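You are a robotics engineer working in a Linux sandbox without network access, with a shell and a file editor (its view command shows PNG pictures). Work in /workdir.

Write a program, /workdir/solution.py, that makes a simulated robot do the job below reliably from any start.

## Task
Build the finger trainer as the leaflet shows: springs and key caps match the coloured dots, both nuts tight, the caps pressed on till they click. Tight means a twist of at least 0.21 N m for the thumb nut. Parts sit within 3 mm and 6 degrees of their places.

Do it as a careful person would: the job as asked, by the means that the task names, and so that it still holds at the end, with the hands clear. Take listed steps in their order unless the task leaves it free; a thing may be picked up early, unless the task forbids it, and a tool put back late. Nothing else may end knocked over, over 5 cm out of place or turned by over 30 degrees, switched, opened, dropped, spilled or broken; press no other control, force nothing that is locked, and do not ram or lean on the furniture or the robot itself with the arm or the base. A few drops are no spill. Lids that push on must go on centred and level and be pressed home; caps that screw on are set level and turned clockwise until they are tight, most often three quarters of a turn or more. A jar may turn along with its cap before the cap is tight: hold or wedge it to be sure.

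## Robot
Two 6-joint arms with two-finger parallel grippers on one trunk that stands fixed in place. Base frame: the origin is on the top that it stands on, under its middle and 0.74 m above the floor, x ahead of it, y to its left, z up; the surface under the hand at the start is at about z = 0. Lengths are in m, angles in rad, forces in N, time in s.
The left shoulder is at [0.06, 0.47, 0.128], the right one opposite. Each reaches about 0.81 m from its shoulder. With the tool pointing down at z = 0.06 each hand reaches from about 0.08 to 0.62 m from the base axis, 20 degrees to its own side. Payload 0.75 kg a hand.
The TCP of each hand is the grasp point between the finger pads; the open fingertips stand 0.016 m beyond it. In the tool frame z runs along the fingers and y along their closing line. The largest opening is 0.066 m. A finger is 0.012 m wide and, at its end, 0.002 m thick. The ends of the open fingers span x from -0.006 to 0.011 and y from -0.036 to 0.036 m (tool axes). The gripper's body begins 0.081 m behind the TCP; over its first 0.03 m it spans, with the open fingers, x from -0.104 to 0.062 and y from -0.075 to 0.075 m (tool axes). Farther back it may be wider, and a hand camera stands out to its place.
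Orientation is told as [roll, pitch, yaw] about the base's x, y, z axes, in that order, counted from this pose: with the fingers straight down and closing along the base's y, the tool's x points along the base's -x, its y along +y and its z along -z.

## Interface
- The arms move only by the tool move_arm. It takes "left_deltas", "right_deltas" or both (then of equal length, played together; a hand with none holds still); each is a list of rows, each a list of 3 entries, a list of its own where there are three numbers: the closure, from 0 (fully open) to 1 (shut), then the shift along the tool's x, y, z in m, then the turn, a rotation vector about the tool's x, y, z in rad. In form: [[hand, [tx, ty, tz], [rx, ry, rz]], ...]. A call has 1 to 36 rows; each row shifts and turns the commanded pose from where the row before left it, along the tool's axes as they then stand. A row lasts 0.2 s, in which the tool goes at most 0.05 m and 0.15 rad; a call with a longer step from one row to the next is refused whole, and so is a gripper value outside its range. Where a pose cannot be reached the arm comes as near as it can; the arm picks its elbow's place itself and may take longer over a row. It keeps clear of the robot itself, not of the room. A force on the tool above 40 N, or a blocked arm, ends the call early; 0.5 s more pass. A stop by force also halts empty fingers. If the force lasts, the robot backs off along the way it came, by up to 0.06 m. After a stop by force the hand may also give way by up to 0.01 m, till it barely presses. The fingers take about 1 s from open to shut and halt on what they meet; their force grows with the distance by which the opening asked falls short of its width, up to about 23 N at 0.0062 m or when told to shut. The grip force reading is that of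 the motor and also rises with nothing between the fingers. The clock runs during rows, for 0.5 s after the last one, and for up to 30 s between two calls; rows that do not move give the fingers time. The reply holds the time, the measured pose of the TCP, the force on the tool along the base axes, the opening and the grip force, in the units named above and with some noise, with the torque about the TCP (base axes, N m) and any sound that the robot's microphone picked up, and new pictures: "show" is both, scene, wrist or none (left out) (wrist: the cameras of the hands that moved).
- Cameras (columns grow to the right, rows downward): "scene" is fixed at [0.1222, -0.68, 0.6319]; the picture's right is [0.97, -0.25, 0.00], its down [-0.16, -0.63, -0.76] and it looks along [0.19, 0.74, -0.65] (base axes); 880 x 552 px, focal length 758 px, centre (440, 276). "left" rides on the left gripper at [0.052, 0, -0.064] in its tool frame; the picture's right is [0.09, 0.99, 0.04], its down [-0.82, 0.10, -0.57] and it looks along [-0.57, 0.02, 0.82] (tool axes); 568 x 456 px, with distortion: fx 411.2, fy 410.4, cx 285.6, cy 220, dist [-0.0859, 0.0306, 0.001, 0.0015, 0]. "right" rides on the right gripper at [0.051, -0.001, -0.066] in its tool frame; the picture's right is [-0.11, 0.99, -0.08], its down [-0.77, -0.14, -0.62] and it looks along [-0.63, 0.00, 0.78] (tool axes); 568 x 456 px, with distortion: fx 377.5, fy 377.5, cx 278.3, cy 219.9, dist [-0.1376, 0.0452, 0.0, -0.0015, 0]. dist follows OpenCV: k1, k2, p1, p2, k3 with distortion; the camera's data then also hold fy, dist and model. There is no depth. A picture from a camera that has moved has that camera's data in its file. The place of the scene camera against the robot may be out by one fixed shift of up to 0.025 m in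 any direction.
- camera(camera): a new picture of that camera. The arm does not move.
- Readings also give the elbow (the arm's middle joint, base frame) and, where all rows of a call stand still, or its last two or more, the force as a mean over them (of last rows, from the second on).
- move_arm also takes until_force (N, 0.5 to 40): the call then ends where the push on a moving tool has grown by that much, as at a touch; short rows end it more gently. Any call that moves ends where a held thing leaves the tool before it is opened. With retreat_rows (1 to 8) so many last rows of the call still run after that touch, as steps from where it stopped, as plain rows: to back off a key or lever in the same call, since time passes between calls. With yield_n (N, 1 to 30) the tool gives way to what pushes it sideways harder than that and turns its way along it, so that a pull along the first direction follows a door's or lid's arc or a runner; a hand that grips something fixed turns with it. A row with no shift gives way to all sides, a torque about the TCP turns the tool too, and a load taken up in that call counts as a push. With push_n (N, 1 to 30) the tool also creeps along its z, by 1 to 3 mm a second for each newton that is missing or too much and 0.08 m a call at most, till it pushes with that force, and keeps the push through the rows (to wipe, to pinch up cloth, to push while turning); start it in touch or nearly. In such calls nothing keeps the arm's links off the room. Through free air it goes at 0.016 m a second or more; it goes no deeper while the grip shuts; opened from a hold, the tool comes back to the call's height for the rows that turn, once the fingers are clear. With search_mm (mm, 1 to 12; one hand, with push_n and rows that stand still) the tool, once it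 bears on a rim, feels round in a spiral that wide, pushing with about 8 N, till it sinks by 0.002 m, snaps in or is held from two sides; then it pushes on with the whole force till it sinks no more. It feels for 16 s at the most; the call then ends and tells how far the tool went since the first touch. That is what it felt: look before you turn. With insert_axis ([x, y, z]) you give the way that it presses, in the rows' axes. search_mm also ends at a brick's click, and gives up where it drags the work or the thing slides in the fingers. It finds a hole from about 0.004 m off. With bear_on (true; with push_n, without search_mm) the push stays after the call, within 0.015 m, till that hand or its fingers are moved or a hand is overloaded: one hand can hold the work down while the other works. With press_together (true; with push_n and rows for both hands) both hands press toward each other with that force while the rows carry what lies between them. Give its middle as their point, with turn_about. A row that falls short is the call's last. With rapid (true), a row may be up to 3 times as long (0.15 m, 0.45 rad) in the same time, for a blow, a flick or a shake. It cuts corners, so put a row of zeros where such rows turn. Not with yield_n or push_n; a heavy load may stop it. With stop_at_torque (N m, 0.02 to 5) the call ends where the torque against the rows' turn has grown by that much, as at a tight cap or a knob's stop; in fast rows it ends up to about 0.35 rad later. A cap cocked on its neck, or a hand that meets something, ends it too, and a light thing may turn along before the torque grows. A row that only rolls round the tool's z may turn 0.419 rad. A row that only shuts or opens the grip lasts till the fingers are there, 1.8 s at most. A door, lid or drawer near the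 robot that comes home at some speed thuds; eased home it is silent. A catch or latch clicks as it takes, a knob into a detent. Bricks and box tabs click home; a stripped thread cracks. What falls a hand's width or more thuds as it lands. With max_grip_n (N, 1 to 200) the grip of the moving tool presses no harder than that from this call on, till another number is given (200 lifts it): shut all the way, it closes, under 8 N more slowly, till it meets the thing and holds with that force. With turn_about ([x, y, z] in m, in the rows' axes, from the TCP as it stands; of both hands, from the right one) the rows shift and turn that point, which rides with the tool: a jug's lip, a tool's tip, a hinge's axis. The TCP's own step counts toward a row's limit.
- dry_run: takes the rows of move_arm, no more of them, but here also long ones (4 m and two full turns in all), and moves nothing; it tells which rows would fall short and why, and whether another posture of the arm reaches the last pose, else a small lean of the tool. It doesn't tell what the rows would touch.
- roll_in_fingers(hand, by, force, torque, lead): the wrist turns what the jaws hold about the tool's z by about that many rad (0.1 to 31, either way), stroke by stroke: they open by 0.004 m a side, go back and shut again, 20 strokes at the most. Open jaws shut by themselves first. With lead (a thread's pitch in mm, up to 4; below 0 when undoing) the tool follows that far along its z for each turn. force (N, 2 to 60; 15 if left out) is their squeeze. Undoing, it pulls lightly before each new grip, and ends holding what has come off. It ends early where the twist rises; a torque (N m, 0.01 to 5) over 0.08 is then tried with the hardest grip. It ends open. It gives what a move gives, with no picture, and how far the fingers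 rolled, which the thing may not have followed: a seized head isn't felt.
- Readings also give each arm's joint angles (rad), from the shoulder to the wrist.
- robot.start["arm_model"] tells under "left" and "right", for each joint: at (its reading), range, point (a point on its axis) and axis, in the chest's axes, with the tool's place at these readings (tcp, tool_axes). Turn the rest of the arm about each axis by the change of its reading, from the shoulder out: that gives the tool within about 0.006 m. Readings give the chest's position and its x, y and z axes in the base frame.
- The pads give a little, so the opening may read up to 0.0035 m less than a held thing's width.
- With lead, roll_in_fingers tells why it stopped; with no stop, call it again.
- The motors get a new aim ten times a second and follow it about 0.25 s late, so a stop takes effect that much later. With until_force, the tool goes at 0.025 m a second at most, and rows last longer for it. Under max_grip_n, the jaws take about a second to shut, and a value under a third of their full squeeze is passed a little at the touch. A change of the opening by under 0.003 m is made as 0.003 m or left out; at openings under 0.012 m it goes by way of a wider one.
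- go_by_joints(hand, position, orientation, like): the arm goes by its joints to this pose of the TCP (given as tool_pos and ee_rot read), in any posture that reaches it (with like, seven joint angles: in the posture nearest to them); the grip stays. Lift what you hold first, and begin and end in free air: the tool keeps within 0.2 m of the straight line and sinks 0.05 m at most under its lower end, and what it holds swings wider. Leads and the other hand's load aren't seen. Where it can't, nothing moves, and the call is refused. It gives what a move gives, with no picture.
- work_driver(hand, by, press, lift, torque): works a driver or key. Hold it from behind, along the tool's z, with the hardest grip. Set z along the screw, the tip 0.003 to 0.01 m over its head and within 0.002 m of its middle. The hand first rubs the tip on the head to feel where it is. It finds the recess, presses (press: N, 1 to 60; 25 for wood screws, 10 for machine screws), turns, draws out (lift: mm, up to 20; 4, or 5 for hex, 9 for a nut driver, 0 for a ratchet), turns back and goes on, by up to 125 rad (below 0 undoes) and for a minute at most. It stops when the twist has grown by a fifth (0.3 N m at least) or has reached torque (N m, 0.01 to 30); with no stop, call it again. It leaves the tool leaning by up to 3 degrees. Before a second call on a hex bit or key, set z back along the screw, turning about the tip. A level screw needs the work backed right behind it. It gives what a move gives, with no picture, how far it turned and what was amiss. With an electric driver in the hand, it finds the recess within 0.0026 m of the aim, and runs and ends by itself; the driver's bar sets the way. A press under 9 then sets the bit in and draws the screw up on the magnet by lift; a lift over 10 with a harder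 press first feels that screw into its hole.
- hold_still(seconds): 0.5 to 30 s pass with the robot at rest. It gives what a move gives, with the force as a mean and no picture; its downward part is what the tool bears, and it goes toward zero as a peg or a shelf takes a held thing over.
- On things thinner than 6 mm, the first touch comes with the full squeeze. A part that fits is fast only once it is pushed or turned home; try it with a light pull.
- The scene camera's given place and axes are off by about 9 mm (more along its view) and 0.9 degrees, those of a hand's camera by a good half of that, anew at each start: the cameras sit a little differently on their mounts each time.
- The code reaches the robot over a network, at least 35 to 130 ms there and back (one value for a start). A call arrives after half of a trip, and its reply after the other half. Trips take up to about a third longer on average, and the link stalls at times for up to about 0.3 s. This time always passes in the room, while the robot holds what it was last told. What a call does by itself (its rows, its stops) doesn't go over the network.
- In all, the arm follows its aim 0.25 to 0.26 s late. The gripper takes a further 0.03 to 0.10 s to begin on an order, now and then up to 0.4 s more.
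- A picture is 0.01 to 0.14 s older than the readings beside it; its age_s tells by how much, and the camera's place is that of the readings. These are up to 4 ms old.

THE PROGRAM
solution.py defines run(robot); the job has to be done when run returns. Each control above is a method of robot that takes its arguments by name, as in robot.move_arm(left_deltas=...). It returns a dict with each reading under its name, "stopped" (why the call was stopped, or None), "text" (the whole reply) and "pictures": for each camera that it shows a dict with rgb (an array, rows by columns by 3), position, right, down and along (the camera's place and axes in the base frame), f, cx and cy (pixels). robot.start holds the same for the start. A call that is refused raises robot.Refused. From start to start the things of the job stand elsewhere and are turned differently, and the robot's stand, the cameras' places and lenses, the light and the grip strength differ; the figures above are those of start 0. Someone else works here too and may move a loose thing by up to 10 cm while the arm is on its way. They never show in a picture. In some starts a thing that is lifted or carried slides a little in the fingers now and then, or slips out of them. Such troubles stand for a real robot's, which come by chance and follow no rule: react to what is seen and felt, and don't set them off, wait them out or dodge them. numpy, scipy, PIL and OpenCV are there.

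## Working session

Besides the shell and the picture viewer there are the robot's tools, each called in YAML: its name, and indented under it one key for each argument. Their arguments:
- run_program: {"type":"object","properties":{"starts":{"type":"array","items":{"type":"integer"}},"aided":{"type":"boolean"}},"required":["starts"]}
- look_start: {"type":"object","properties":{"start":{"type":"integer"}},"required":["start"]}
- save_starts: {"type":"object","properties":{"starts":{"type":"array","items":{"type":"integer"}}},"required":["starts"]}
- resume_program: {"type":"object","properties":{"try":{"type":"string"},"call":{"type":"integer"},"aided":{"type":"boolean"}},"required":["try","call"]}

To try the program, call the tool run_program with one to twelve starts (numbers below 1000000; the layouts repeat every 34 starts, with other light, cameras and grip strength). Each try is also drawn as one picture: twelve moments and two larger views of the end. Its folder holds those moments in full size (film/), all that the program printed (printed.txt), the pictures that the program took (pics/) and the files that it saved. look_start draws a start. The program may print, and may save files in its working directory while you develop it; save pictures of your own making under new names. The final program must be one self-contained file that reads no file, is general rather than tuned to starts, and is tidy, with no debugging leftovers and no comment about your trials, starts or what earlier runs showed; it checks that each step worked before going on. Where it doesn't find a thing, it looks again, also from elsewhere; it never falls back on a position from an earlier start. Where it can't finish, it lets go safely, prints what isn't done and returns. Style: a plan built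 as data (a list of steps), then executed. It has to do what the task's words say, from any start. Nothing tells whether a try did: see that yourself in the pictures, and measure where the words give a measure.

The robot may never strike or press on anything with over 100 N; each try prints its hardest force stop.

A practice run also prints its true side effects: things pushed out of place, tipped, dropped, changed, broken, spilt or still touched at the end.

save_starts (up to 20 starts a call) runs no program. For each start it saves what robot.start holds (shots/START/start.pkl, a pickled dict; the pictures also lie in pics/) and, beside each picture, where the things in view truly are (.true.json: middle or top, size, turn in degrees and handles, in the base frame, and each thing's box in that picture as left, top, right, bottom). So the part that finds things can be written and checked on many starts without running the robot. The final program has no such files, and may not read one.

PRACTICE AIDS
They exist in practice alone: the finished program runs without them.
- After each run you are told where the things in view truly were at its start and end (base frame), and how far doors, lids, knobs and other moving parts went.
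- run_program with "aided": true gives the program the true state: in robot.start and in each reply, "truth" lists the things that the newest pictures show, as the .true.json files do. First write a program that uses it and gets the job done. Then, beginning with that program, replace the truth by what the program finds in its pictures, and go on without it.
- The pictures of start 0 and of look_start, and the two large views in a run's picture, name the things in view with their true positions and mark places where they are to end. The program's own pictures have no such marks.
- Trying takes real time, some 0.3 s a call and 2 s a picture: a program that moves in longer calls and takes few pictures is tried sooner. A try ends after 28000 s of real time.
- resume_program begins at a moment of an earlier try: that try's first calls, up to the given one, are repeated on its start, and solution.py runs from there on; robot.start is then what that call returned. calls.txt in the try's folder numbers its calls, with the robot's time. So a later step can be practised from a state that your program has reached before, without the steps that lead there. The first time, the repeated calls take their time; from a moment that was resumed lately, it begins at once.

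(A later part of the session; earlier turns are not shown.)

```bash
cd /workdir; cat src/h_skills.py
```

```text
# ------------------------------------------------------------------ skills

SURVEY = np.array([(x, y * side) for side in (-1, 1) for row, y in enumerate((0.31, 0.18, 0.05))
                   for x in (0.24, 0.33, 0.42, 0.50)[::(-1) ** row]])
SURVEY_SHIFTS = [(0, 0), (-0.035, 0.04), (-0.08, -0.04), (-0.01, -0.06), (-0.06, 0.06)]
SURVEY_HEIGHT, TRAVEL_HEIGHT = 0.26, 0.165

THREAD_LENGTH, THREAD_PITCH = 8.3 * MM, 1.25 * MM
TOUCH, BUMP, HARDEST_PRESS = 3.0, 9.0, 31.0
SNUG_TWIST, TIGHT_TWIST, FULL_TWIST = 0.15, 0.3, 0.35


@dataclass(eq=False)
class Seat:
    """Where a part belongs in the drawing."""
    kind: str
    colour: str
    point: np.ndarray


@dataclass
class Load:
    """A part in a hand: where it came from, and its pose in the tool's frame as gripped and as last seen."""
    arm: Arm
    part: Thing
    origin: np.ndarray
    gripped: np.ndarray
    held: np.ndarray

    @property
    def foot(self):
        return self.held[:3, 3]

    @property
    def is_gone(self):
        return self.arm.opening < min(grip_width(self.part) - 7 * MM, 10 * MM)


class Builder:
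    """The robot, what it knows of the table, and what it can do there."""

    def __init__(self, robot):
        self.robot, self.arms = robot, [Arm(robot, name) for name in ("left", "right")]
        self.world = self.colours = self.busy = self.load = None
        self.surveys = 0

    # Getting about

    def nearest_arm(self, point):
        return self.arms[int(point[1] < 0)]

    def use(self, arm):
        """Only one arm is over the work at a time."""
        if self.busy not in (None, arm):
            self.busy.go(*self.route(self.busy, self.busy.home))
        self.busy = arm

    def route(self, arm, goal):
        height = (self.world.table if self.world else 0) + TRAVEL_HEIGHT
        if not arm.command_known:
            arm.go(shifted(arm.pose, max(height - arm.pose[2, 3], 0) * UP), free=False)
            arm.regain_command()
        low = [pose for pose in (arm.pose, goal) if pose[2, 3] < height - 5 * MM]
        return [shifted(pose, (height - pose[2, 3]) * UP) for pose in low] + [goal]

    def look_from(self, arm, pose):
        self.use(arm)
        return arm.look(*self.route(arm, pose))

    def viewpoint(self, arm, point, heading=None, lean=35 * DEG, height=0.16):
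        return arm.viewpoint(point, max(height, self.world.table + 0.205 - point[2]), lean, heading=heading)

    def look_at(self, arm, point, *how):
        arm.closure = 0
        return self.look_from(arm, self.viewpoint(arm, point, *how))

    def look_down(self, spot):
        arm = self.nearest_arm(spot)
        camera = frame(about_z(0.1 * arm.side - np.pi / 2) @ about_x(np.pi), (*spot, self.world.table + SURVEY_HEIGHT))
        arm.closure = 0
        return self.look_from(arm, camera @ invert(arm.mount))

    # Taking stock

    def calibrate(self):
        for arm in self.arms[::-1]:
            arm.go(*self.route(arm, arm.home))
        base, scale, views = calibrate_on_base(self.arms)
        self.world = World(base, scale)
        self.colours = self.world.dot_colours(views)

    def survey(self):
        """Looks the whole table over, each time from other places."""
        spots = SURVEY + SURVEY_SHIFTS[self.surveys % len(SURVEY_SHIFTS)]
        self.surveys += 1
        self.world.update([self.look_down(spot) for spot in sorted(spots, key=lambda spot: spot[1] >= 0)])
        log('SURVEY', self.surveys, 'missing', dict(self.world.missing()))  # DEV

    def audit(self, *seats):
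        """Looks at the base from three sides, and notes which of the seats in view hold their parts."""
        world, middle = self.world, self.world.on_base(PLATE_SEAT)[:3, 3]
        arm = next(arm for arm in [self.nearest_arm(middle)] + self.arms if not (self.load and self.load.arm is arm))
        views = [self.look_at(arm, middle, -arm.side * heading * DEG, lean * DEG, 0.19)
                 for heading, lean in ((45, 35), (90, 12), (130, 35))]
        world.find_base_again(world.edge_field(views))
        for seat in seats:
            if (seat.kind in ("nut", "cap")) == world.plate_is_on:
                world.check_seat(seat, views)
                if seat.kind == "cap" and seat not in world.mounted:
                    world.centre_on_pin(seat, views)

    def inspect(self, part):
        """Looks at a toppled part from three sides, to learn just how it lies."""
        x, y, _ = part.middle - self.world.mat.middle
        arm = self.nearest_arm(part.middle)
        headings = np.arctan2(0.3 * y, x) + np.arange(-70, 71, 10) * DEG
        easy = [heading for heading in headings if arm.reaches(self.viewpoint(arm, part.middle, heading))]
        views = [self.look_at(arm, part.middle, heading)
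                 for heading in np.quantile(easy if len(easy) > 5 else headings, (0, 0.5, 1))]
        fit = self.world.refit(part, views)
        log('  inspected', len(easy), step_to(part.pose, fit.pose) * 1e3, round(np.degrees(angle_between(fit.pose[:3, 2], UP))), round(fit.support, 2), round(fit.weakest, 2), fit.points)  # DEV
        for view in views: show(view, part.shape, fit.pose)  # DEV
        if fit.merit < 0.3:
            self.lose(part, "is not where it seemed to lie")
        part.pose = fit.pose
        if part.kind == "cap":
            turn_cap_right(part, views)

    def lose(self, part, why):
        self.world.loose.remove(part)
        self.world.letdowns.append(part)
        self.load = None
        raise Trouble(f"the {part.kind} {why}")

    def sight_base(self, view):
        """Takes the base's place from the view, if that shows enough of it."""
        world = self.world
        spread = [0.002, 0.002, 0.01, 1.5 * MM, 1.5 * MM, 0.5 * MM]
        fit = fit_pose(world.outline, world.base, spread, [view], (8, 6, 4, 3, 2), world.hidden())
        log('  base', step_to(world.base, fit.pose) * 1e3, round(fit.support, 2), fit.points)  # DEV
        if fit.points > 40 and fit.support < 0.35:
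            raise Trouble("the base is not where it was")
        if fit.points > 15 and fit.support > 0.55:
            world.move_base(fit.pose)

    def sight_load(self, view):
        """Sees how the part sits between the fingers; tells whether it has slid."""
        load, outline = self.load, self.load.part.shape.outline
        if load.is_gone:
            self.lose(load.part, "slipped out of the fingers")
        tool = view.pose @ invert(load.arm.mount)
        spread = [0.01, 0.02, 0.01, 0.5 * MM, 0.5 * MM, 0.7 * MM]
        fit = slid = best_fit(outline, [tool @ load.gripped], spread, [view])
        if fit.merit < 0.6:
            slides = variations(tool @ load.gripped, tool @ frame(None, PAD), (1, np.arange(-3, 4) * 0.12),
                                (3, np.arange(-3, 4) * 1.7 * MM), (5, np.arange(-1, 5) * 2.2 * MM))
            slid = best_fit(outline, slides, spread, [view])
            log('  slid?', step_to(tool @ load.gripped, slid.pose) * 1e3, round(fit.merit, 2), round(slid.merit, 2))  # DEV
        if has_slid := slid.merit > fit.merit + 0.17:
            fit, load.gripped = slid, invert(tool) @ slid.pose
        log('  in hand', step_to(tool @ load.gripped, fit.pose) * 1e3, round(fit.support, 2), round(fit.weakest, 2), fit.points, load.arm.opening, 'SLID' * int(has_slid))  # DEV
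        show(view, load.part.shape, fit.pose)  # DEV
        load.part.pose, load.held = fit.pose, invert(tool) @ fit.pose
        return has_slid

    # Handling

    def pick(self, part, move):
        arm, world, tool = move.arm, self.world, move.start @ move.grasp
        arm.closure = 1 - move.opening / WIDEST
        back = 0.04 * max(-tool[2, 0], 0) * tool[:3, 0] * (1, 1, 0)  # so that a leaning hand sees the part's foot
        view = self.look_from(arm, shifted(tool, 0.02 * UP + back) @ frame(None, -0.03 * UP))
        spread = level_spread(move.start, 0.02 if part.toppled else 0.002, 1.5 * MM)
        fit = fit_pose(part.shape.outline, move.start, spread, [view], (8, 6, 4, 3, 3), world.hidden(part))
        log('  hover', step_to(move.start, fit.pose) * 1e3, round(fit.support, 2), round(fit.weakest, 2), fit.points)  # DEV
        show(view, part.shape, fit.pose)  # DEV
        if fit.support < 0.4:
            self.lose(part, "is not where it was")
        part.pose = fit.pose
        tool = part.pose @ move.grasp
        arm.go(shifted(tool, 0.025 * UP), shifted(tool, 0.014 * UP), stride=0.015)
        arm.lower(tool, PAD, 0.5 * MM, 2.6 * MM, limit=BUMP)
        arm.set_opening(0)
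        log('  gripped', arm.opening, round(grip_width(part), 4), arm.reply[arm.name + '_grasp_force'], step_to(tool, arm.pose) * 1e3)  # DEV
        if abs(arm.opening + 1.2 * MM - grip_width(part)) > 3 * MM:
            arm.set_opening(move.opening)
            self.lose(part, "did not come between the fingers")
        held = invert(move.grasp)
        held[[0, 2], 3] = (invert(arm.pose) @ part.pose)[[0, 2], 3]
        self.load = Load(arm, part, part.pose, held, held)
        arm.go(shifted(arm.pose, 0.02 * UP), stride=0.01)

    def hover(self, target_now, height, on_base):
        """Brings the load over its target and looks; gives the tool's pose that puts it there."""
        load, arm, turns = self.load, self.load.arm, spins(self.load.part)
        for _ in range(3):
            tools = target_now() @ turns @ invert(load.gripped)
            costs = pose_costs(self.world, arm, tools, grip_width(load.part) + 7 * MM, load.part, on_base)
            if on_base and costs.min() > MOST_COST:
                raise Trouble(f"the {load.part.kind} cannot get to its place as it is held")
            view, spin = self.look_from(arm, shifted(tools[costs.argmin()], height * UP)), turns[costs.argmin()]
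            has_slid = self.sight_load(view)
            entry = shifted(target_now() @ spin @ invert(load.held), (height - 0.03) * UP)
            if not has_slid and arm.linkage.spare_reach(entry) > LEAST_SPARE_REACH:
                break
            load.gripped = load.held
        if on_base:
            self.sight_base(view)
        return target_now() @ spin @ invert(load.held)

    def land(self, goal, entry, safe):
        """Lowers the load till it touches something: carefully from the entry till it is safe, then faster."""
        arm, foot = self.load.arm, self.load.foot
        arm.go(shifted(goal, (entry + 0.016) * UP), stride=0.012)
        touch = arm.lower(goal, foot, entry + 3 * MM, limit=BUMP) + TOUCH
        for height, step, slack, limit in [(safe - 2 * MM, 1.8 * MM, 0, touch), (4 * MM, 4 * MM, 0.8 * MM, touch + 3),
                                           (-4 * MM, 1.8 * MM, 0.8 * MM, touch)]:
            if arm.lower(goal, foot, height, step, slack, limit) > limit:
                break

    def insert(self, seat):
        """Sets the load into its seat. Where it lands on a rim, it is lifted and aimed farther out on a spiral."""
        world, load, arm = self.world, self.load, self.load.arm
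        entry, safe = np.array(WAY_IN[seat.kind]) * world.scale * MM
        count, pace = (10, 0.6 * MM) if load.gripped[2, 2] < -0.7 else (4, 1 * MM)
        for attempt in range(count):
            tool = self.hover(lambda: world.on_base(seat.point), entry + 0.035, on_base=True)
            self.land(shifted(tool, about_z(2.4 * attempt)[0] * pace * np.sqrt(attempt)), entry, safe)
            log('  landed', (apply(arm.pose, load.foot) - apply(tool, load.foot)) * 1e3, arm.push)  # DEV
            for _ in range(3):  # a spacer fits its stud too closely for aim alone
                if seat.kind == "spacer" and safe < arm.height_over(tool, load.foot) < entry + 2 * MM:
                    arm.feel_round()
                    log('  felt', (apply(arm.pose, load.foot) - apply(tool, load.foot)) * 1e3, arm.push)  # DEV
            height = arm.height_over(tool, load.foot)
            if height < safe:
                return
            if attempt and height > entry + 5 * MM:
                break
        raise Trouble(f"the {seat.kind} does not go into its place")

    def release(self, arm, opening):
        arm.press(-0.3 * MM * max(arm.push, 0))
        arm.set_opening(opening)
        arm.go(shifted(arm.pose, 0.03 * UP), stride=0.012, free=False)

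    def let_go(self, target):
        """Leaves the load, and makes sure that it stays; one that is laid down may roll, and is sought later."""
        arm, part, self.load = self.load.arm, self.load.part, None
        part.pose = target
        self.release(arm, grip_width(part) + 7 * MM)
        if not part.toppled:
            view = self.look_at(arm, part.middle)
            fit = fit_pose(part.shape.outline, target, NEAR_SPREAD, [view], (6, 4, 3, 2), self.world.hidden(part))
            log('  placed', step_to(target, fit.pose) * 1e3, round(fit.support, 2), round(fit.weakest, 2), fit.points)  # DEV
            show(view, part.shape, fit.pose)  # DEV
            if fit.support < 0.35:
                self.lose(part, "did not stay where it was put")

    def set_down(self, target):
        self.land(self.hover(lambda: target, 0.04, on_base=False), 3 * MM, 3 * MM)
        self.let_go(target)

    def choose(self, seat):
        """The nearest part for a seat that is easy to get, or else the easiest."""
        world, target = self.world, self.world.on_base(seat.point)
        parts = [part for part in world.loose if (part.kind, part.colour) == (seat.kind, seat.colour)]
        if not parts:
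            raise Trouble(f"the {seat.kind} is not to be seen")
        costs = {}
        for part in sorted(parts, key=lambda part: length(part.middle - target[:3, 3])):
            costs[part] = next_move(world, self.arms, part, target).cost if len(parts) > 1 else 0
            if costs[part] < 2 * RELAY_COST:
                break
        return min(costs, key=costs.get)

    def fetch(self, seat):
        """Gets a part for the seat into a hand that can put it there, if need be by way of other places."""
        part, target = self.choose(seat), self.world.on_base(seat.point)
        for _ in range(4):
            if part.toppled:
                self.inspect(part)
            move = next_move(self.world, self.arms, part, target)
            log('MOVE', seat.kind, seat.colour, move.arm.name, part.middle * 1e3, 'tilt', round(np.degrees(angle_between(part.pose[:3, 2], UP))), 'pitch', round(np.degrees(np.arctan2(-move.grasp[0, 2], -move.grasp[2, 2]))), 'cost', round(move.cost, 1), '' if move.target is target else ('RELAY', move.target[:3, 3], round(move.target[2, 2], 2)))  # DEV
            if move.cost > MOST_COST:
                self.lose(part, "lies where no hand gets at it")
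            self.pick(part, move)
            if move.target is target:
                return part
            self.set_down(move.target)
        raise Trouble(f"no hand gets the {part.kind} to its place")

    def bear_down(self, arm, clicks):
        """Presses ever harder on what is under the hand, till there have been more clicks than given."""
        start = arm.pose
        for _ in range(20):
            if arm.clicks > clicks or arm.push > HARDEST_PRESS or arm.height_over(start, PAD) < -12 * MM:
                break
            arm.sink(start, PAD, 1.5 * MM, 1 * MM)
            log('    bear', step_to(start, arm.pose) * 1e3, arm.push)  # DEV

    def sight_nut(self, nut, view):
        """Takes the nut's height from the view; if the nut has shifted sideways, so has the whole base."""
        spread = [0.002] * 3 + [1.5 * MM, 1.5 * MM, 0.5 * MM]
        fit = fit_pose(nut.shape.outline, nut.pose, spread, [view], (12, 8, 6, 4, 3, 3))
        log('  nut', (fit.pose - nut.pose)[:3, 3] * 1e3, 'rise', round((fit.pose - self.world.base)[2, 3] * 1e3 - 41 * self.world.scale, 2), 'hand', (view.arm.pose - fit.pose)[:3, 3] * 1e3, round(fit.support, 2))  # DEV
        show(view, nut.shape, fit.pose)  # DEV
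        if fit.support < 0.35:
            raise Trouble("the nut is not where it was")
        self.world.move_base(shifted(self.world.base, (fit.pose - nut.pose)[:3, 3]))
        nut.pose[2, 3] = fit.pose[2, 3]

    def straddle(self, arm, nut):
        """Brings the open fingers down around a nut, and takes the weight of the descent off the arm."""
        self.sight_nut(nut, self.look_from(arm, shifted(stroke_start(arm, nut), 0.035 * UP)))
        arm.go(shifted(stroke_start(arm, nut), 0.02 * UP), stride=0.012)
        arm.lower(stroke_start(arm, nut), PAD * UP, 0, 2.6 * MM, limit=BUMP)
        arm.press(-4 * MM)

    def run_down(self, arm, nut, bottom):
        """Spins a nut down with strokes of the wrist, watching it sink, till it is snug on the plate."""
        self.straddle(arm, nut)
        for _ in range(14):
            pace = 0.4 if nut.pose[2, 3] - bottom > 2.6 * MM else 0.1
            arm.set_opening(0)
            arm.press(THREAD_PITCH + arm.height_over(stroke_start(arm, nut), PAD) / 2)
            try:
                arm.roll(SWEEP - arm.read_joints[5], pace, stop_at_torque=SNUG_TWIST)
                snug = False
            except Stopped:
                arm.press(-5 * MM)
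                snug = True
            log('  stroke', round(arm.read_joints[5], 2), arm.twist, arm.push)  # DEV
            nut.pose[2, 3] -= THREAD_PITCH * (arm.read_joints[5] + SWEEP) / (2 * np.pi)
            arm.set_opening(grip_width(nut) + 12 * MM)
            if not snug:
                arm.roll(-SWEEP - arm.read_joints[5], rest=1, show="wrist")
                self.sight_nut(nut, arm.look())
            if snug or length((arm.pose - stroke_start(arm, nut))[:3, 3]) > 3.2 * MM:
                self.straddle(arm, nut)
            if snug and nut.pose[2, 3] - bottom < 1.5 * MM:
                return
        raise Trouble("the nut does not run down")

    def wrench(self, arm, bottom):
        """Turns a snug nut on in small steps, while the fingertips are clear of the plate; gives the twist it took."""
        arm.set_opening(0)
        twists, most = [0, 0], 0
        while most < FULL_TWIST and len(twists) < 32:
            arm.roll(0.03 if twists[-1] > 0.1 else 0.06)
            log('    wrench', round(arm.read_joints[5], 3), round(step_to(arm.read_pose, arm.command)[2], 3), arm.twist, arm.push, (arm.pose[:3, 3] * 1e3).round(1), arm.opening)  # DEV
            if arm.pose[2, 3] - FINGER[0, 0] < bottom + 1.5 * MM:
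                break
            twists.append(arm.twist)
            most = max(most, np.mean(twists[-3:]))
        log('  WRENCHED', round(most, 2), 'tips', round((arm.pose[2, 3] - FINGER[0, 0] - bottom) * 1e3, 1), len(twists) - 2)  # DEV
        return most

    # The steps of the plan

    def mount(self, seat):
        world = self.world
        part = self.fetch(seat)
        arm, clicks = self.load.arm, self.load.arm.clicks
        self.insert(seat)
        if seat.kind == "cap":
            self.bear_down(arm, clicks)
        self.let_go(world.on_base(seat.point))
        world.loose.remove(part)
        world.mounted[seat] = part
        if seat.kind == "cap" and arm.clicks > clicks:
            world.fast.add(seat)

    def click(self, seat):
        """Presses a cap with the shut fingertips till it clicks, or proves to be right down on its plunger already."""
        cap = self.world.mounted[seat]
        arm = self.nearest_arm(cap.middle)
        tips = np.array([PAD[0], 0, FINGER[0, 0]])
        tool = frame(about_z(arm.bearing(cap.middle)) @ DOWN, (*cap.middle[:2], cap.top)) @ frame(None, -tips)
        arm.closure, clicks = 1, arm.clicks
        self.sight_base(self.look_from(arm, shifted(tool, 0.02 * UP)))
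        arm.lower(tool, tips, -3 * MM, limit=BUMP)
        self.bear_down(arm, clicks)
        is_down = arm.push > HARDEST_PRESS and abs(arm.height_over(tool, tips)) < 1.5 * MM
        self.release(arm, 0)
        if not (arm.clicks > clicks or is_down):
            raise Trouble("the cap did not click")
        self.world.fast.add(seat)

    def tighten(self, seat):
        """Runs a nut down and pulls it tight, with a new grip if the fingers slip round it too soon."""
        nut, bottom = self.world.mounted[seat], self.world.on_base(seat.point - THREAD_LENGTH * UP)[2, 3]
        arm, opening = self.nearest_arm(nut.middle), grip_width(nut) + 12 * MM
        arm.closure = 1 - opening / WIDEST
        for _ in range(3):
            self.run_down(arm, nut, bottom)
            twist = self.wrench(arm, bottom)
            self.release(arm, opening)
            if twist > TIGHT_TWIST:
                self.world.fast.add(seat)
                return
        raise Trouble("the nut did not take the full twist")

    # After trouble, and at the end

    def check_hand(self):
        """Makes sure that a hand either holds its load or grips nothing."""
        if self.load:
            self.load.arm.set_opening(0)
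            if self.load.is_gone:
                self.lose(self.load.part, "slipped out of the fingers")
        elif self.busy:
            self.busy.set_opening(self.busy.opening + 6 * MM)

    def free_hand(self):
        """Sets down what a hand still holds, upright if it can: where it came from, or on a free spot."""
        if load := self.load:
            spots = [] if load.part.kind == "plate" else relay_poses(self.world, load.part, True)
            targets = np.array([load.origin] + spots)
            tools = targets[:, None] @ spins(load.part) @ invert(load.gripped)
            costs = pose_costs(self.world, load.arm, tools, grip_width(load.part) + 7 * MM, load.part).min(1)
            self.set_down(targets[np.argmin(costs + RELAY_COST * (targets[:, 2, 2] < 0.9))])

    def withdraw(self):
        if self.load:
            self.release(self.load.arm, grip_width(self.load.part) + 7 * MM)
        self.use(None)
```

```bash
cd /workdir; cat src/c_arm.py src/g_grasps.py src/y_plan.py src/z_main.py
```

```text
# -------------------------------------------------------------------- arms

DOWN = np.diag([-1.0, 1.0, -1.0])
WIDEST = 0.066
FRICTION_LAG = np.array([2, 19, 6, 2.5, 4, 3]) * 1e-3
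SWING_PLAY = 1.1 * MM
LEAST_SPARE_REACH = 6 * MM  # with less, the elbow may turn over
REARMOST_WRIST = -25 * MM  # counted from the shoulder; farther back stands the trunk


class Stopped(Trouble):
    """The robot ended a move early."""


class Arm:
    """Moves one arm in true coordinates.

    The joints read with fixed offsets, which calibration finds. They also come to rest behind their
    command, by a lag for each direction that is learnt on the way and added to every command.
    """

    def __init__(self, robot, name):
        self.robot, self.name = robot, name
        self.given_linkage = Linkage(robot.start["arm_model"][name], np.array(robot.start["chest position"]))
        self.linkage = self.given_linkage
        self.side = np.sign(self.linkage.shoulder[1])
        self.offsets = np.zeros(6)
        self.lags = {1: -FRICTION_LAG, -1: FRICTION_LAG}
        self.ways = np.ones(6)
        self.closure, self.clicks = 0.0, 0
        self.take(robot.start)
        self.given_mount = invert(self.read_pose) @ self.read_camera(robot.start["pictures"][name])
        self.mount = self.given_mount
        self.command, self.command_known = self.read_pose, False

    def take(self, reply):
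        roll, pitch, yaw = reply[f"{self.name}_ee_rot"]
        self.read_pose = frame(about_z(yaw) @ about_y(pitch) @ about_x(roll) @ DOWN, reply[f"{self.name}_tool_pos"])
        self.read_joints = self.given_linkage.joints(self.read_pose)
        self.opening = reply[f"{self.name}_grip_width"]
        self.clicks += any(sound in str(reply.get("heard")) for sound in ("snap", "click"))
        self.reply = reply

    @staticmethod
    def read_camera(picture):
        u, _, v = np.linalg.svd(np.c_[picture["right"], picture["down"], picture["along"]])
        return frame(u @ v, picture["position"])

    @property
    def joints(self):
        return self.read_joints + self.offsets

    @property
    def pose(self):
        return self.linkage.pose(self.joints)

    def bearing(self, point):
        way = point - self.linkage.shoulder
        return np.arctan2(way[1], way[0])

    @property
    def limits(self):
        return np.clip([self.linkage.low + 0.06, self.linkage.high - 0.06] + self.offsets, -3.05, 3.05)

    def reaches(self, poses, spare=0.01):
        q, (low, high) = self.linkage.joints(poses), self.limits
        return (np.all((q > low) & (q < high), -1) & (q[..., 4] > 0.3) & (np.abs(q[..., 3]) < 1.9)
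                & (self.linkage.spare_reach(poses) > spare) & (self.linkage.wrist(poses)[..., 0] > REARMOST_WRIST))

    def joints_for(self, pose):
        """True joint positions for the pose; one that is too far away or too far back is first shifted level."""
        x, y, z = self.linkage.wrist(pose)
        spot = np.array([max(x, REARMOST_WRIST), y, 0])
        farthest = np.sqrt((self.linkage.upper + self.linkage.fore - LEAST_SPARE_REACH) ** 2 - z ** 2)
        q = self.linkage.joints(shifted(pose, unit(spot) * min(length(spot), farthest) - (x, y, 0)))
        return np.clip(q, *self.limits)

    def lag(self, q):
        sag = np.array([0, 0.004 + 0.028 * np.sin(q[1] + self.linkage.crook), 0.003, 0, 0.002, 0])
        return sag + np.where(self.ways > 0, self.lags[1], self.lags[-1])

    def command_for(self, q):
        return self.given_linkage.pose(q - self.offsets - self.lag(q))

    @property
    def aim(self):
        """The pose that the present command stands for."""
        return self.linkage.pose(self.given_linkage.joints(self.command) + self.offsets + self.lag(self.joints))

    def send(self, commands, **options):
        """Plays commanded poses, a row or more for each."""
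        rows, last = [], self.command
        for command in commands:
            step = step_to(last, command).round(9)
            most = 0.148 if np.delete(step, 2).any() else 0.41
            count = int(max(length(step[:3]) / most, length(step[3:]) / 0.049)) + 1
            for i in range(count):
                shift = step[3:] / count @ turn(step[:3] * i / count)
                rows.append([float(self.closure), shift.tolist(), (step[:3] / count).tolist()])
            last = command
        for first in range(0, len(rows), 36):
            wanted = options if first + 36 >= len(rows) else {**options, "show": "none"}
            self.take(self.robot.move_arm(**{f"{self.name}_deltas": rows[first:first + 36]}, **wanted))
            if self.reply["stopped"] or self.command_known and self.is_astray:
                self.command, self.command_known = self.read_pose, False
                raise Stopped(self.reply["stopped"]) if self.reply["stopped"] else Trouble("the arm did not follow")
        self.command = last

    @property
    def is_astray(self):
        """Whether a row fell short, or the elbow or the wrist has turned over."""
        elbow, _, wrist = self.reply[f"{self.name}_joint angles"][3:6]
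        return "out of reach" in self.reply["text"] or elbow < self.linkage.crook or wrist < 0

    def regain_command(self):
        """In free air, makes the robot's commanded pose the one that is reckoned here."""
        r, like = self.command[:3, :3] @ DOWN, np.zeros(7)
        like[JOINTS] = self.given_linkage.joints(self.command)
        like[::2] *= -self.side  # the left arm counts its swing and its rolls the other way round
        angles = [np.arctan2(r[2, 1], r[2, 2]), -np.arcsin(r[2, 0]), np.arctan2(r[1, 0], r[0, 0])]
        try:
            self.take(self.robot.go_by_joints(hand=self.name, position=self.command[:3, 3].tolist(),
                                              orientation=[float(angle) for angle in angles], like=like.tolist()))
        except self.robot.Refused:
            return
        self.command_known = True

    def follow(self, path, free=True, rest=0, **options):
        """Goes through true joint positions. A free move also teaches the lags."""
        commands, last = [], self.linkage.joints(self.aim)
        for q in path:
            before = self.ways
            self.ways = np.where(np.abs(q - last) > 2e-4, np.sign(q - last), before)
            if not commands and np.any(self.ways[1:3] != before[1:3]):
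                commands.append(self.command_for(last))
            commands.append(self.command_for(q))
            last = q
        self.send(commands + commands[-1:] * rest, **options)
        if free:
            for way, lag in self.lags.items():
                learnt = lag + 0.25 * (self.joints - last) * (self.ways == way)
                self.lags[way] = np.clip(learnt + way * FRICTION_LAG, -0.02, 0.02) - way * FRICTION_LAG

    def path(self, start, goal, stride):
        """Joint positions along a straight line, slower toward its ends."""
        q0, q1 = self.joints_for(start), self.joints_for(goal)
        turning = [self.linkage.pose(q0 + (q1 - q0) * share) for share in np.linspace(0, 1, 5)]
        angle = sum(length(step_to(a, b)[:3]) for a, b in zip(turning, turning[1:]))
        origin, shift = turning[0][:3, 3], (turning[-1] - turning[0])[:3, 3]
        paces = np.r_[0.5, np.ones(int(max(length(shift) / stride, angle / 0.135))), 0.5]
        for share in np.cumsum(paces) / paces.sum():
            q = q0 + (q1 - q0) * share
            yield np.r_[self.joints_for(frame(self.linkage.pose(q)[:3, :3], origin + shift * share))[:5], q[5]]

    def go(self, *goals, stride=0.04, **options):
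        self.follow([q for a, b in zip((self.aim, *goals), goals) for q in self.path(a, b, stride)], **options)

    def sink(self, goal, point, depth, slack=0.0):
        """One short step down, steering a point of the tool to stay over the place where the goal has it."""
        here = apply(self.pose, point)
        axes = about_z(self.bearing(here))
        radial, across, _ = beyond((apply(goal, point) - here) @ axes, slack)
        if np.hypot(radial, across) > 0.02:
            raise Trouble("the hand is far off its way")
        lead = np.sign(across) * (self.command - self.read_pose)[:3, 3] @ axes[:, 1]
        across += np.sign(beyond(across, 0.35 * MM)) * np.clip(SWING_PLAY - lead, 0, 2 * SWING_PLAY)
        twist = beyond(self.pose[:3, :3] @ step_to(self.pose, goal)[:3], np.array([0.006, 0.006, 0.001]) + 5 * slack)
        pivot = apply(self.aim, point)
        change = frame(turn(twist * (0.3, 0.3, 0.8)), pivot + axes @ (0.7 * radial, 0.8 * across, -depth))
        self.send([self.command_for(self.joints_for(change @ shifted(self.aim, -pivot)))])

    def height_over(self, goal, point):
        return apply(self.pose, point)[2] - apply(goal, point)[2]

    @property
    def push(self):
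        return self.reply[f"{self.name}_ft_force"][2]

    def lower(self, goal, point, height, step=2.2 * MM, slack=0.0, limit=np.inf):
        """Sinks to a height over the goal, or till the push reads more than the limit; gives the hardest push."""
        hardest = 0.0
        for _ in range(int((self.height_over(goal, point) - height) / step) + 8):
            rest = self.height_over(goal, point) - height
            if rest < 0.6 * MM or hardest > limit:
                break
            self.sink(goal, point, min(step, max(rest, 1.2 * MM)), slack)
            hardest = max(hardest, self.push)
            log('    sink', (apply(self.pose, point) - apply(goal, point)) @ about_z(self.bearing(goal[:3, 3])) * 1e3, (step_to(goal, self.pose)[:3] * 1e3).round(), self.push)  # DEV
        return hardest

    def feel_round(self):
        """Rubs what the hand holds over the ledge that it bears on, and follows it down once it sinks."""
        with contextlib.suppress(Stopped):
            self.send([self.command] * 2, search_mm=2.5, push_n=6, insert_axis=(-UP @ self.pose[:3, :3]).tolist())
        self.command, self.command_known = self.read_pose, False

    def roll(self, angle, pace=0.4, rest=0, **options):
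        """Turns the wrist alone; with the hand pointing down, a positive angle is clockwise."""
        angles = np.r_[np.linspace(0, angle, int(abs(angle) / pace) + 2)[1:], [angle] * rest]
        self.send([self.command @ frame(about_z(angle)) for angle in angles], **options)

    def press(self, depth):
        """Shifts the command down, so that the hand bears harder on what it touches."""
        self.send([shifted(self.command, -depth * UP)])

    @property
    def twist(self):
        return self.reply[f"{self.name}_moment"][2]

    def set_opening(self, opening, **options):
        self.closure = np.clip(1 - opening / WIDEST, 0, 1)
        self.send([self.command], **options)

    def look(self, *goals, **options):
        """Goes through the poses, if there are any, and takes a picture."""
        if goals:
            self.go(*goals, rest=1, show="wrist", **options)
        pictures = self.reply.get("pictures") if goals else None
        picture = (pictures or self.robot.camera(camera=self.name)["pictures"])[self.name]
        read_joints = self.given_linkage.joints(self.read_camera(picture) @ invert(self.given_mount))
        view = View(picture, self.linkage.pose(read_joints + self.offsets) @ self.mount, self.mount, self.opening)
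        view.arm, view.read_joints = self, read_joints
        return view

    def viewpoint(self, target, height, outward=0.0, sideways=0.0, spin=0.0, heading=None):
        """A tool pose from which the camera, that high above the target, has it in the middle of the picture.

        The line of sight leans toward the heading by outward, or by more if the arm is too short. Unless
        it is given, the heading is away from the shoulder. Without spin the camera rides behind the hand.
        """
        heading = self.bearing(target) if heading is None else heading
        for lean in np.arange(outward, 60 * DEG, 4 * DEG):
            axes = (about_z(heading) @ about_y(-lean) @ about_x(sideways)
                    @ about_z(spin + np.pi / 2) @ about_x(np.pi))
            pose = frame(axes, target + axes[:, 2] * height / axes[2, 2]) @ invert(self.mount)
            if self.linkage.spare_reach(pose) > 0.01:
                break
        return pose

    @property
    def home(self):
        spot = np.array([0.26, 0.42 * self.side, 0.24])
        return frame(about_z(self.bearing(spot)) @ DOWN, spot)


# ------------------------------------------------------------------ grasps

PAD = np.array([3.3, 0, 9.5]) * MM
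GRIP_HEIGHT = {"spring": 22, "plunger": 25, "spacer": 27, "nut": 9.5, "cap": 9, "plate": 2.5}
REVERSIBLE = ("spring", "spacer")
HOVER, SWEEP = 0.045, 2.85
RELAY_COST, MOST_COST = 2.5, 40.0

# Heights over a part's seat (mm): where it meets what it slips onto, and below which it is past the last ledge.
WAY_IN = {"spring": (8.7, 6.5), "plunger": (9.2, 6.5), "spacer": (58.8, 35), "plate": (23.8, 4),
          "nut": (9.5, 5.5), "cap": (8, 4.5)}

# The gripper's rail, camera, housing and wrist, as boxes in the tool's frame.
HAND_BOXES = np.array([[(-23, -78, -100), (23, 78, -74)], [(38, -14, -100), (63, 14, -72)],
                       [(-104, -24, -135), (-23, 24, -92)], [(-40, -35, -235), (40, 35, -100)]]) * MM


@dataclass
class Move:
    """One arm takes a part from its start to a target, with a grasp: the tool's pose in the part's frame."""
    arm: Arm
    start: np.ndarray
    grasp: np.ndarray
    opening: float
    target: np.ndarray
    cost: float


def grip_width(thing):
    if isinstance(thing.shape, Slab):
        return 2 * thing.shape.half[1]
    return 2 * max(thing.shape.walls, key=lambda wall: wall[1] - wall[0])[2]


@functools.lru_cache(None)
def hand_points(opening):
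    points = []
    for side in (-1, 1):
        corners = finger_corners(opening, side)
        for first, last, count in zip(corners, corners[1:], (9, 3, 2)):
            for section in np.linspace(first, last, count, endpoint=False):
                for a, b in zip(section, np.roll(section, 1, 0)):
                    points += list(np.linspace(a, b, int(length(b - a) / (9 * MM)) + 1, endpoint=False))
    for low, high in HAND_BOXES:
        grid = lattice(*(np.linspace(a, b, int((b - a) / (16 * MM)) + 2) for a, b in zip(low, high)))
        points += list(grid[np.any((grid == low) | (grid == high), -1)])
    return np.array(points)


def crowding(world, poses, opening, part):
    """For each tool pose, a cost that grows as the hand comes near anything but the part."""
    local = hand_points(round(opening, 4))
    points = poses[:, None, :3, 3] + np.einsum("nij,pj->npi", poses[:, :3, :3], local)
    margins = np.minimum(0.1 * (FINGER[0, 0] - local[:, 2]), 10 * MM)
    gaps = [np.min(gap - margins, 1) + 3 * MM for gap in (points[..., 2] - world.table, world.leaflet.distance(points))]
    ceiling = world.table + 0.13
    rows, columns = np.nonzero(points[..., 2] < ceiling)
    points, margins = points[rows, columns], margins[columns]

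    def least(chosen, values):
        result = np.ones(len(poses))
        np.minimum.at(result, rows[chosen], values)
        return result

    for thing in world.solids(part, world.leaflet):
        flat = isinstance(thing.shape, Slab)
        near = np.nonzero(points[:, 2] < thing.middle[2] + (thing.shape.height if flat else thing.size) + 0.025)[0]
        near = near[length(points[near] - thing.middle) < thing.size + 0.025]
        gaps.append(least(near, thing.distance(points[near]) - margins[near]) + (3 * MM if flat else -3 * MM))
    gaps = np.array(gaps)
    cost = np.sum(np.exp(-gaps / (3 * MM)), 0) + 10 * np.clip(1 - gaps[0] / (3 * MM), 0, None)

    # What stands to the sides of the mat is not modelled, so low down the hand keeps out of there if it can.
    out, tips_out = (np.abs(apply(invert(world.mat.pose), spots)[:, 0]) for spots in (points, poses[rows, :3, 3]))
    intrusion = np.minimum(out - np.maximum(world.mat.shape.half[0], tips_out) - 12 * MM, ceiling - points[:, 2])
    return cost + np.clip(-least(slice(None), -intrusion) / (15 * MM), 0, 4) ** 2


def pose_costs(world, arm, poses, opening, part, at_seat=False):
    """What it costs to work at each tool pose, coming down on it from above."""
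    raised = frame(None, max(HOVER, at_seat * (WAY_IN[part.kind][0] + 10) * MM) * UP) @ poses
    costs = np.full(poses.shape[:-2], np.inf)
    able = arm.reaches(poses) & arm.reaches(raised, LEAST_SPARE_REACH) & (poses[..., 2, 2] < -0.15)
    if able.any():
        poses = poses[able]
        q, lean = arm.linkage.joints(poses), angle_between(poses[:, :3, 2], -UP)
        costs[able] = (crowding(world, poses, opening, part) + lean ** 2 + 0.02 * q[:, 5] ** 2 + 0.1 * q[:, 3] ** 2
                       + np.exp(-arm.linkage.spare_reach(poses) / 0.012))
    return costs


def spins(part):
    """The turns about its axis that leave a part as it is."""
    angles = np.arange(0, 360, 10) if isinstance(part.shape, Turned) else [0]
    return np.array([frame(about_z(angle * DEG)) for angle in angles])


def grasps_of(world, part, toppled):
    """Grasps that pitch the hand about its closing line; a spin of the part gives the others."""
    pitches = np.r_[-170:-80:15, -80:81:5, 95:171:15] if toppled else np.arange(-40, 41, 10)
    heights = GRIP_HEIGHT[part.kind] + 4.5 * (part.kind == "plunger") * (np.abs(pitches) > 100)  # clear of its collar
    grasps = [frame(about_y(pitch * DEG) @ DOWN, height * world.scale * MM * UP)
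              @ frame(None, -PAD - (abs(pitch) > 35) * 2.5 * MM * UP) for pitch, height in zip(pitches, heights)]
    if part.kind == "plate":
        grasps += [frame(about_z(np.pi)) @ grasp for grasp in grasps]
    return np.array(grasps)


def stroke_start(arm, nut):
    """The tool's pose for turning a nut: upright around it, with the wrist wound back."""
    q = arm.linkage.joints(frame(DOWN, nut.pose[:3, 3] + (FINGER[0, 0] + 5.5 * MM) * UP))
    return arm.linkage.pose(np.r_[q[:5], arm.offsets[5] - SWEEP])


def relay_poses(world, part, toppled):
    """Poses on free spots between the arms, at which a part can change hands or be gripped anew."""
    spots = lattice(np.arange(0.15, 0.45, 0.005), np.arange(-0.25, 0.25, 0.005), [world.mat_top]).reshape(-1, 3)
    inside = -outside(*(np.abs(apply(invert(world.mat.pose), spots)[:, :2]) - world.mat.shape.half).T)
    room = np.min([thing.distance(spots + 8 * MM * UP) for thing in world.solids(part, world.mat)], 0)
    merit = np.minimum(np.minimum(room, np.abs(inside) + 12 * MM), 0.04) - 0.08 * np.abs(spots[:, 1])
    merit += 0.016 * (inside > 0.025)  # parts show best against the mat
    rotations, poses = [np.eye(3)] + lying_turns(part.kind, 60) * int(toppled), []
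    for _ in range(3):
        best = merit.argmax()
        floor = world.mat_top if inside[best] > 0 else world.table
        poses += [shifted(resting(part.shape, rotation, floor), spots[best] * (1, 1, 0)) for rotation in rotations]
        merit[length(spots - spots[best]) < 0.12] = -1
    return poses


def next_move(world, arms, part, seat):
    """The first of the moves that bring a part to its seat at the least cost."""
    toppled = part.pose[2, 2] < 0.9
    grasps, turns = grasps_of(world, part, toppled), spins(part)
    width = grip_width(part)

    def costs_at(pose, room):
        tools = pose @ turns[None] @ grasps[:, None]
        return np.array([pose_costs(world, arm, tools, width + room, part, pose is seat) for arm in arms])

    starts = [part.pose] + [end_for_end(part)] * int(toppled and part.kind in REVERSIBLE)
    ways = list(itertools.product(starts, (12 * MM, 6 * MM)))
    picks = np.array([costs_at(pose, room) + 0.6 * (room < 10 * MM) for pose, room in ways])
    targets, drops = [seat], [costs_at(seat, 7 * MM).min(2)]
    sight = unit(PAD - arms[0].mount[:3, 3])
    drops[0] += 0.8 * (np.abs(grasps[:, 2, :3] @ sight) > np.cos(19 * DEG))  # seen end on, a slide would not show
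    if np.min(picks.min((0, 3)) + drops[0]) > picks.min() + RELAY_COST:
        relays = relay_poses(world, part, toppled)
        there = np.array([costs_at(pose, 12 * MM).min(2) for pose in relays])
        onward = np.min(there + drops[0], (1, 2))
        onward = np.minimum(onward, np.min(np.min(there[:, None] + there, (2, 3)) + RELAY_COST + onward, 1))
        onward += [0.7 * (world.mat.distance(pose[:3, 3]) > 0.016) for pose in relays]
        targets += relays
        drops += list(there + RELAY_COST + onward[:, None, None])
    totals = picks[:, None] + np.array(drops)[..., None]
    way, target, arm, grasp, spin = np.unravel_index(totals.argmin(), totals.shape)
    pose, room = ways[way]
    return Move(arms[arm], pose @ turns[spin], grasps[grasp], width + room, targets[target], totals.min())


# ---------------------------------------------------------------- the plan

MOST_TRIES = 6


@dataclass(eq=False)
class Step:
    """One of the builder's actions, with the seats that it concerns."""
    action: str
    seats: tuple = ()
    tries: int = 0
    worked: bool = False

    def __str__(self):
        if len(self.seats) != 1:
            return self.action
        return f"{self.action} {self.seats[0].colour} {self.seats[0].kind}".replace("plain ", "")

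    def is_done(self, world):
        """A part's step counts only while the part is believed to be in its seat."""
        if len(self.seats) != 1:
            return self.worked
        return self.seats[0] in (world.mounted if self.action == "mount" else world.fast)

    def attempt(self, builder):
        self.tries += 1
        log('STEP', self)  # DEV
        try:
            getattr(builder, self.action)(*self.seats)
            self.worked = True
        except (Trouble, builder.robot.Refused) as trouble:
            print(f"{self}: {trouble}")
            log('TROUBLE', self, trouble)  # DEV
            self.worked = False
        checkpoint(builder)  # DEV
        return self.worked


def seats_for(colours):
    """All seats in the leaflet's order, given the colours of the dots."""
    return (*(Seat("spring", colour, peg) for colour, peg in zip(colours, PEGS)),
            *(Seat("plunger", "plain", peg + 20.8 * MM * UP) for peg in PEGS),
            *(Seat("spacer", "plain", stud) for stud in STUDS),
            Seat("plate", "plain", PLATE_SEAT),
            *(Seat("nut", "yellow", stud + (41 * MM + THREAD_LENGTH) * UP) for stud in STUDS),
            *(Seat("cap", colour, peg + 55.8 * MM * UP) for colour, peg in zip(colours, PEGS)))


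def plan_for(seats):
    """Each part is mounted and made fast. All is looked over before and after the plate, after each nut, and last."""
    actions = {"plate": ["audit", "mount", "audit"], "nut": ["mount", "tighten", "audit"], "cap": ["mount", "click"]}
    plan = [Step(action, seats if action == "audit" else (seat,))
            for seat in seats for action in actions.get(seat.kind, ["mount"])]
    return plan + [Step("audit", seats)]


def insist(builder, steps):
    """Takes the steps in turn, each up to three times; tells whether all worked."""
    return all(any(step.attempt(builder) for _ in range(3)) for step in steps)


def execute(builder, plan, recovery):
    """Always takes the first step that is not done, and recovers where it fails; gives the steps left undone."""
    while undone := [step for step in plan if not step.is_done(builder.world)]:
        if undone[0].tries == MOST_TRIES or not (undone[0].attempt(builder) or insist(builder, recovery)):
            break
    return undone


def run(robot):
    builder, undone = Builder(robot), ["the whole job"]
    if insist(builder, [Step("calibrate"), Step("survey")]):
        seats = seats_for(builder.colours)
        recovery = [Step("check_hand"), Step("audit", seats), Step("free_hand"), Step("survey")]
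        undone = execute(builder, plan_for(seats), recovery)
    for action in ("check_hand", "free_hand", "withdraw"):
        insist(builder, [Step(action)])
    print("Not done: " + ", ".join(map(str, undone)) if undone else "The finger trainer is built.")
```

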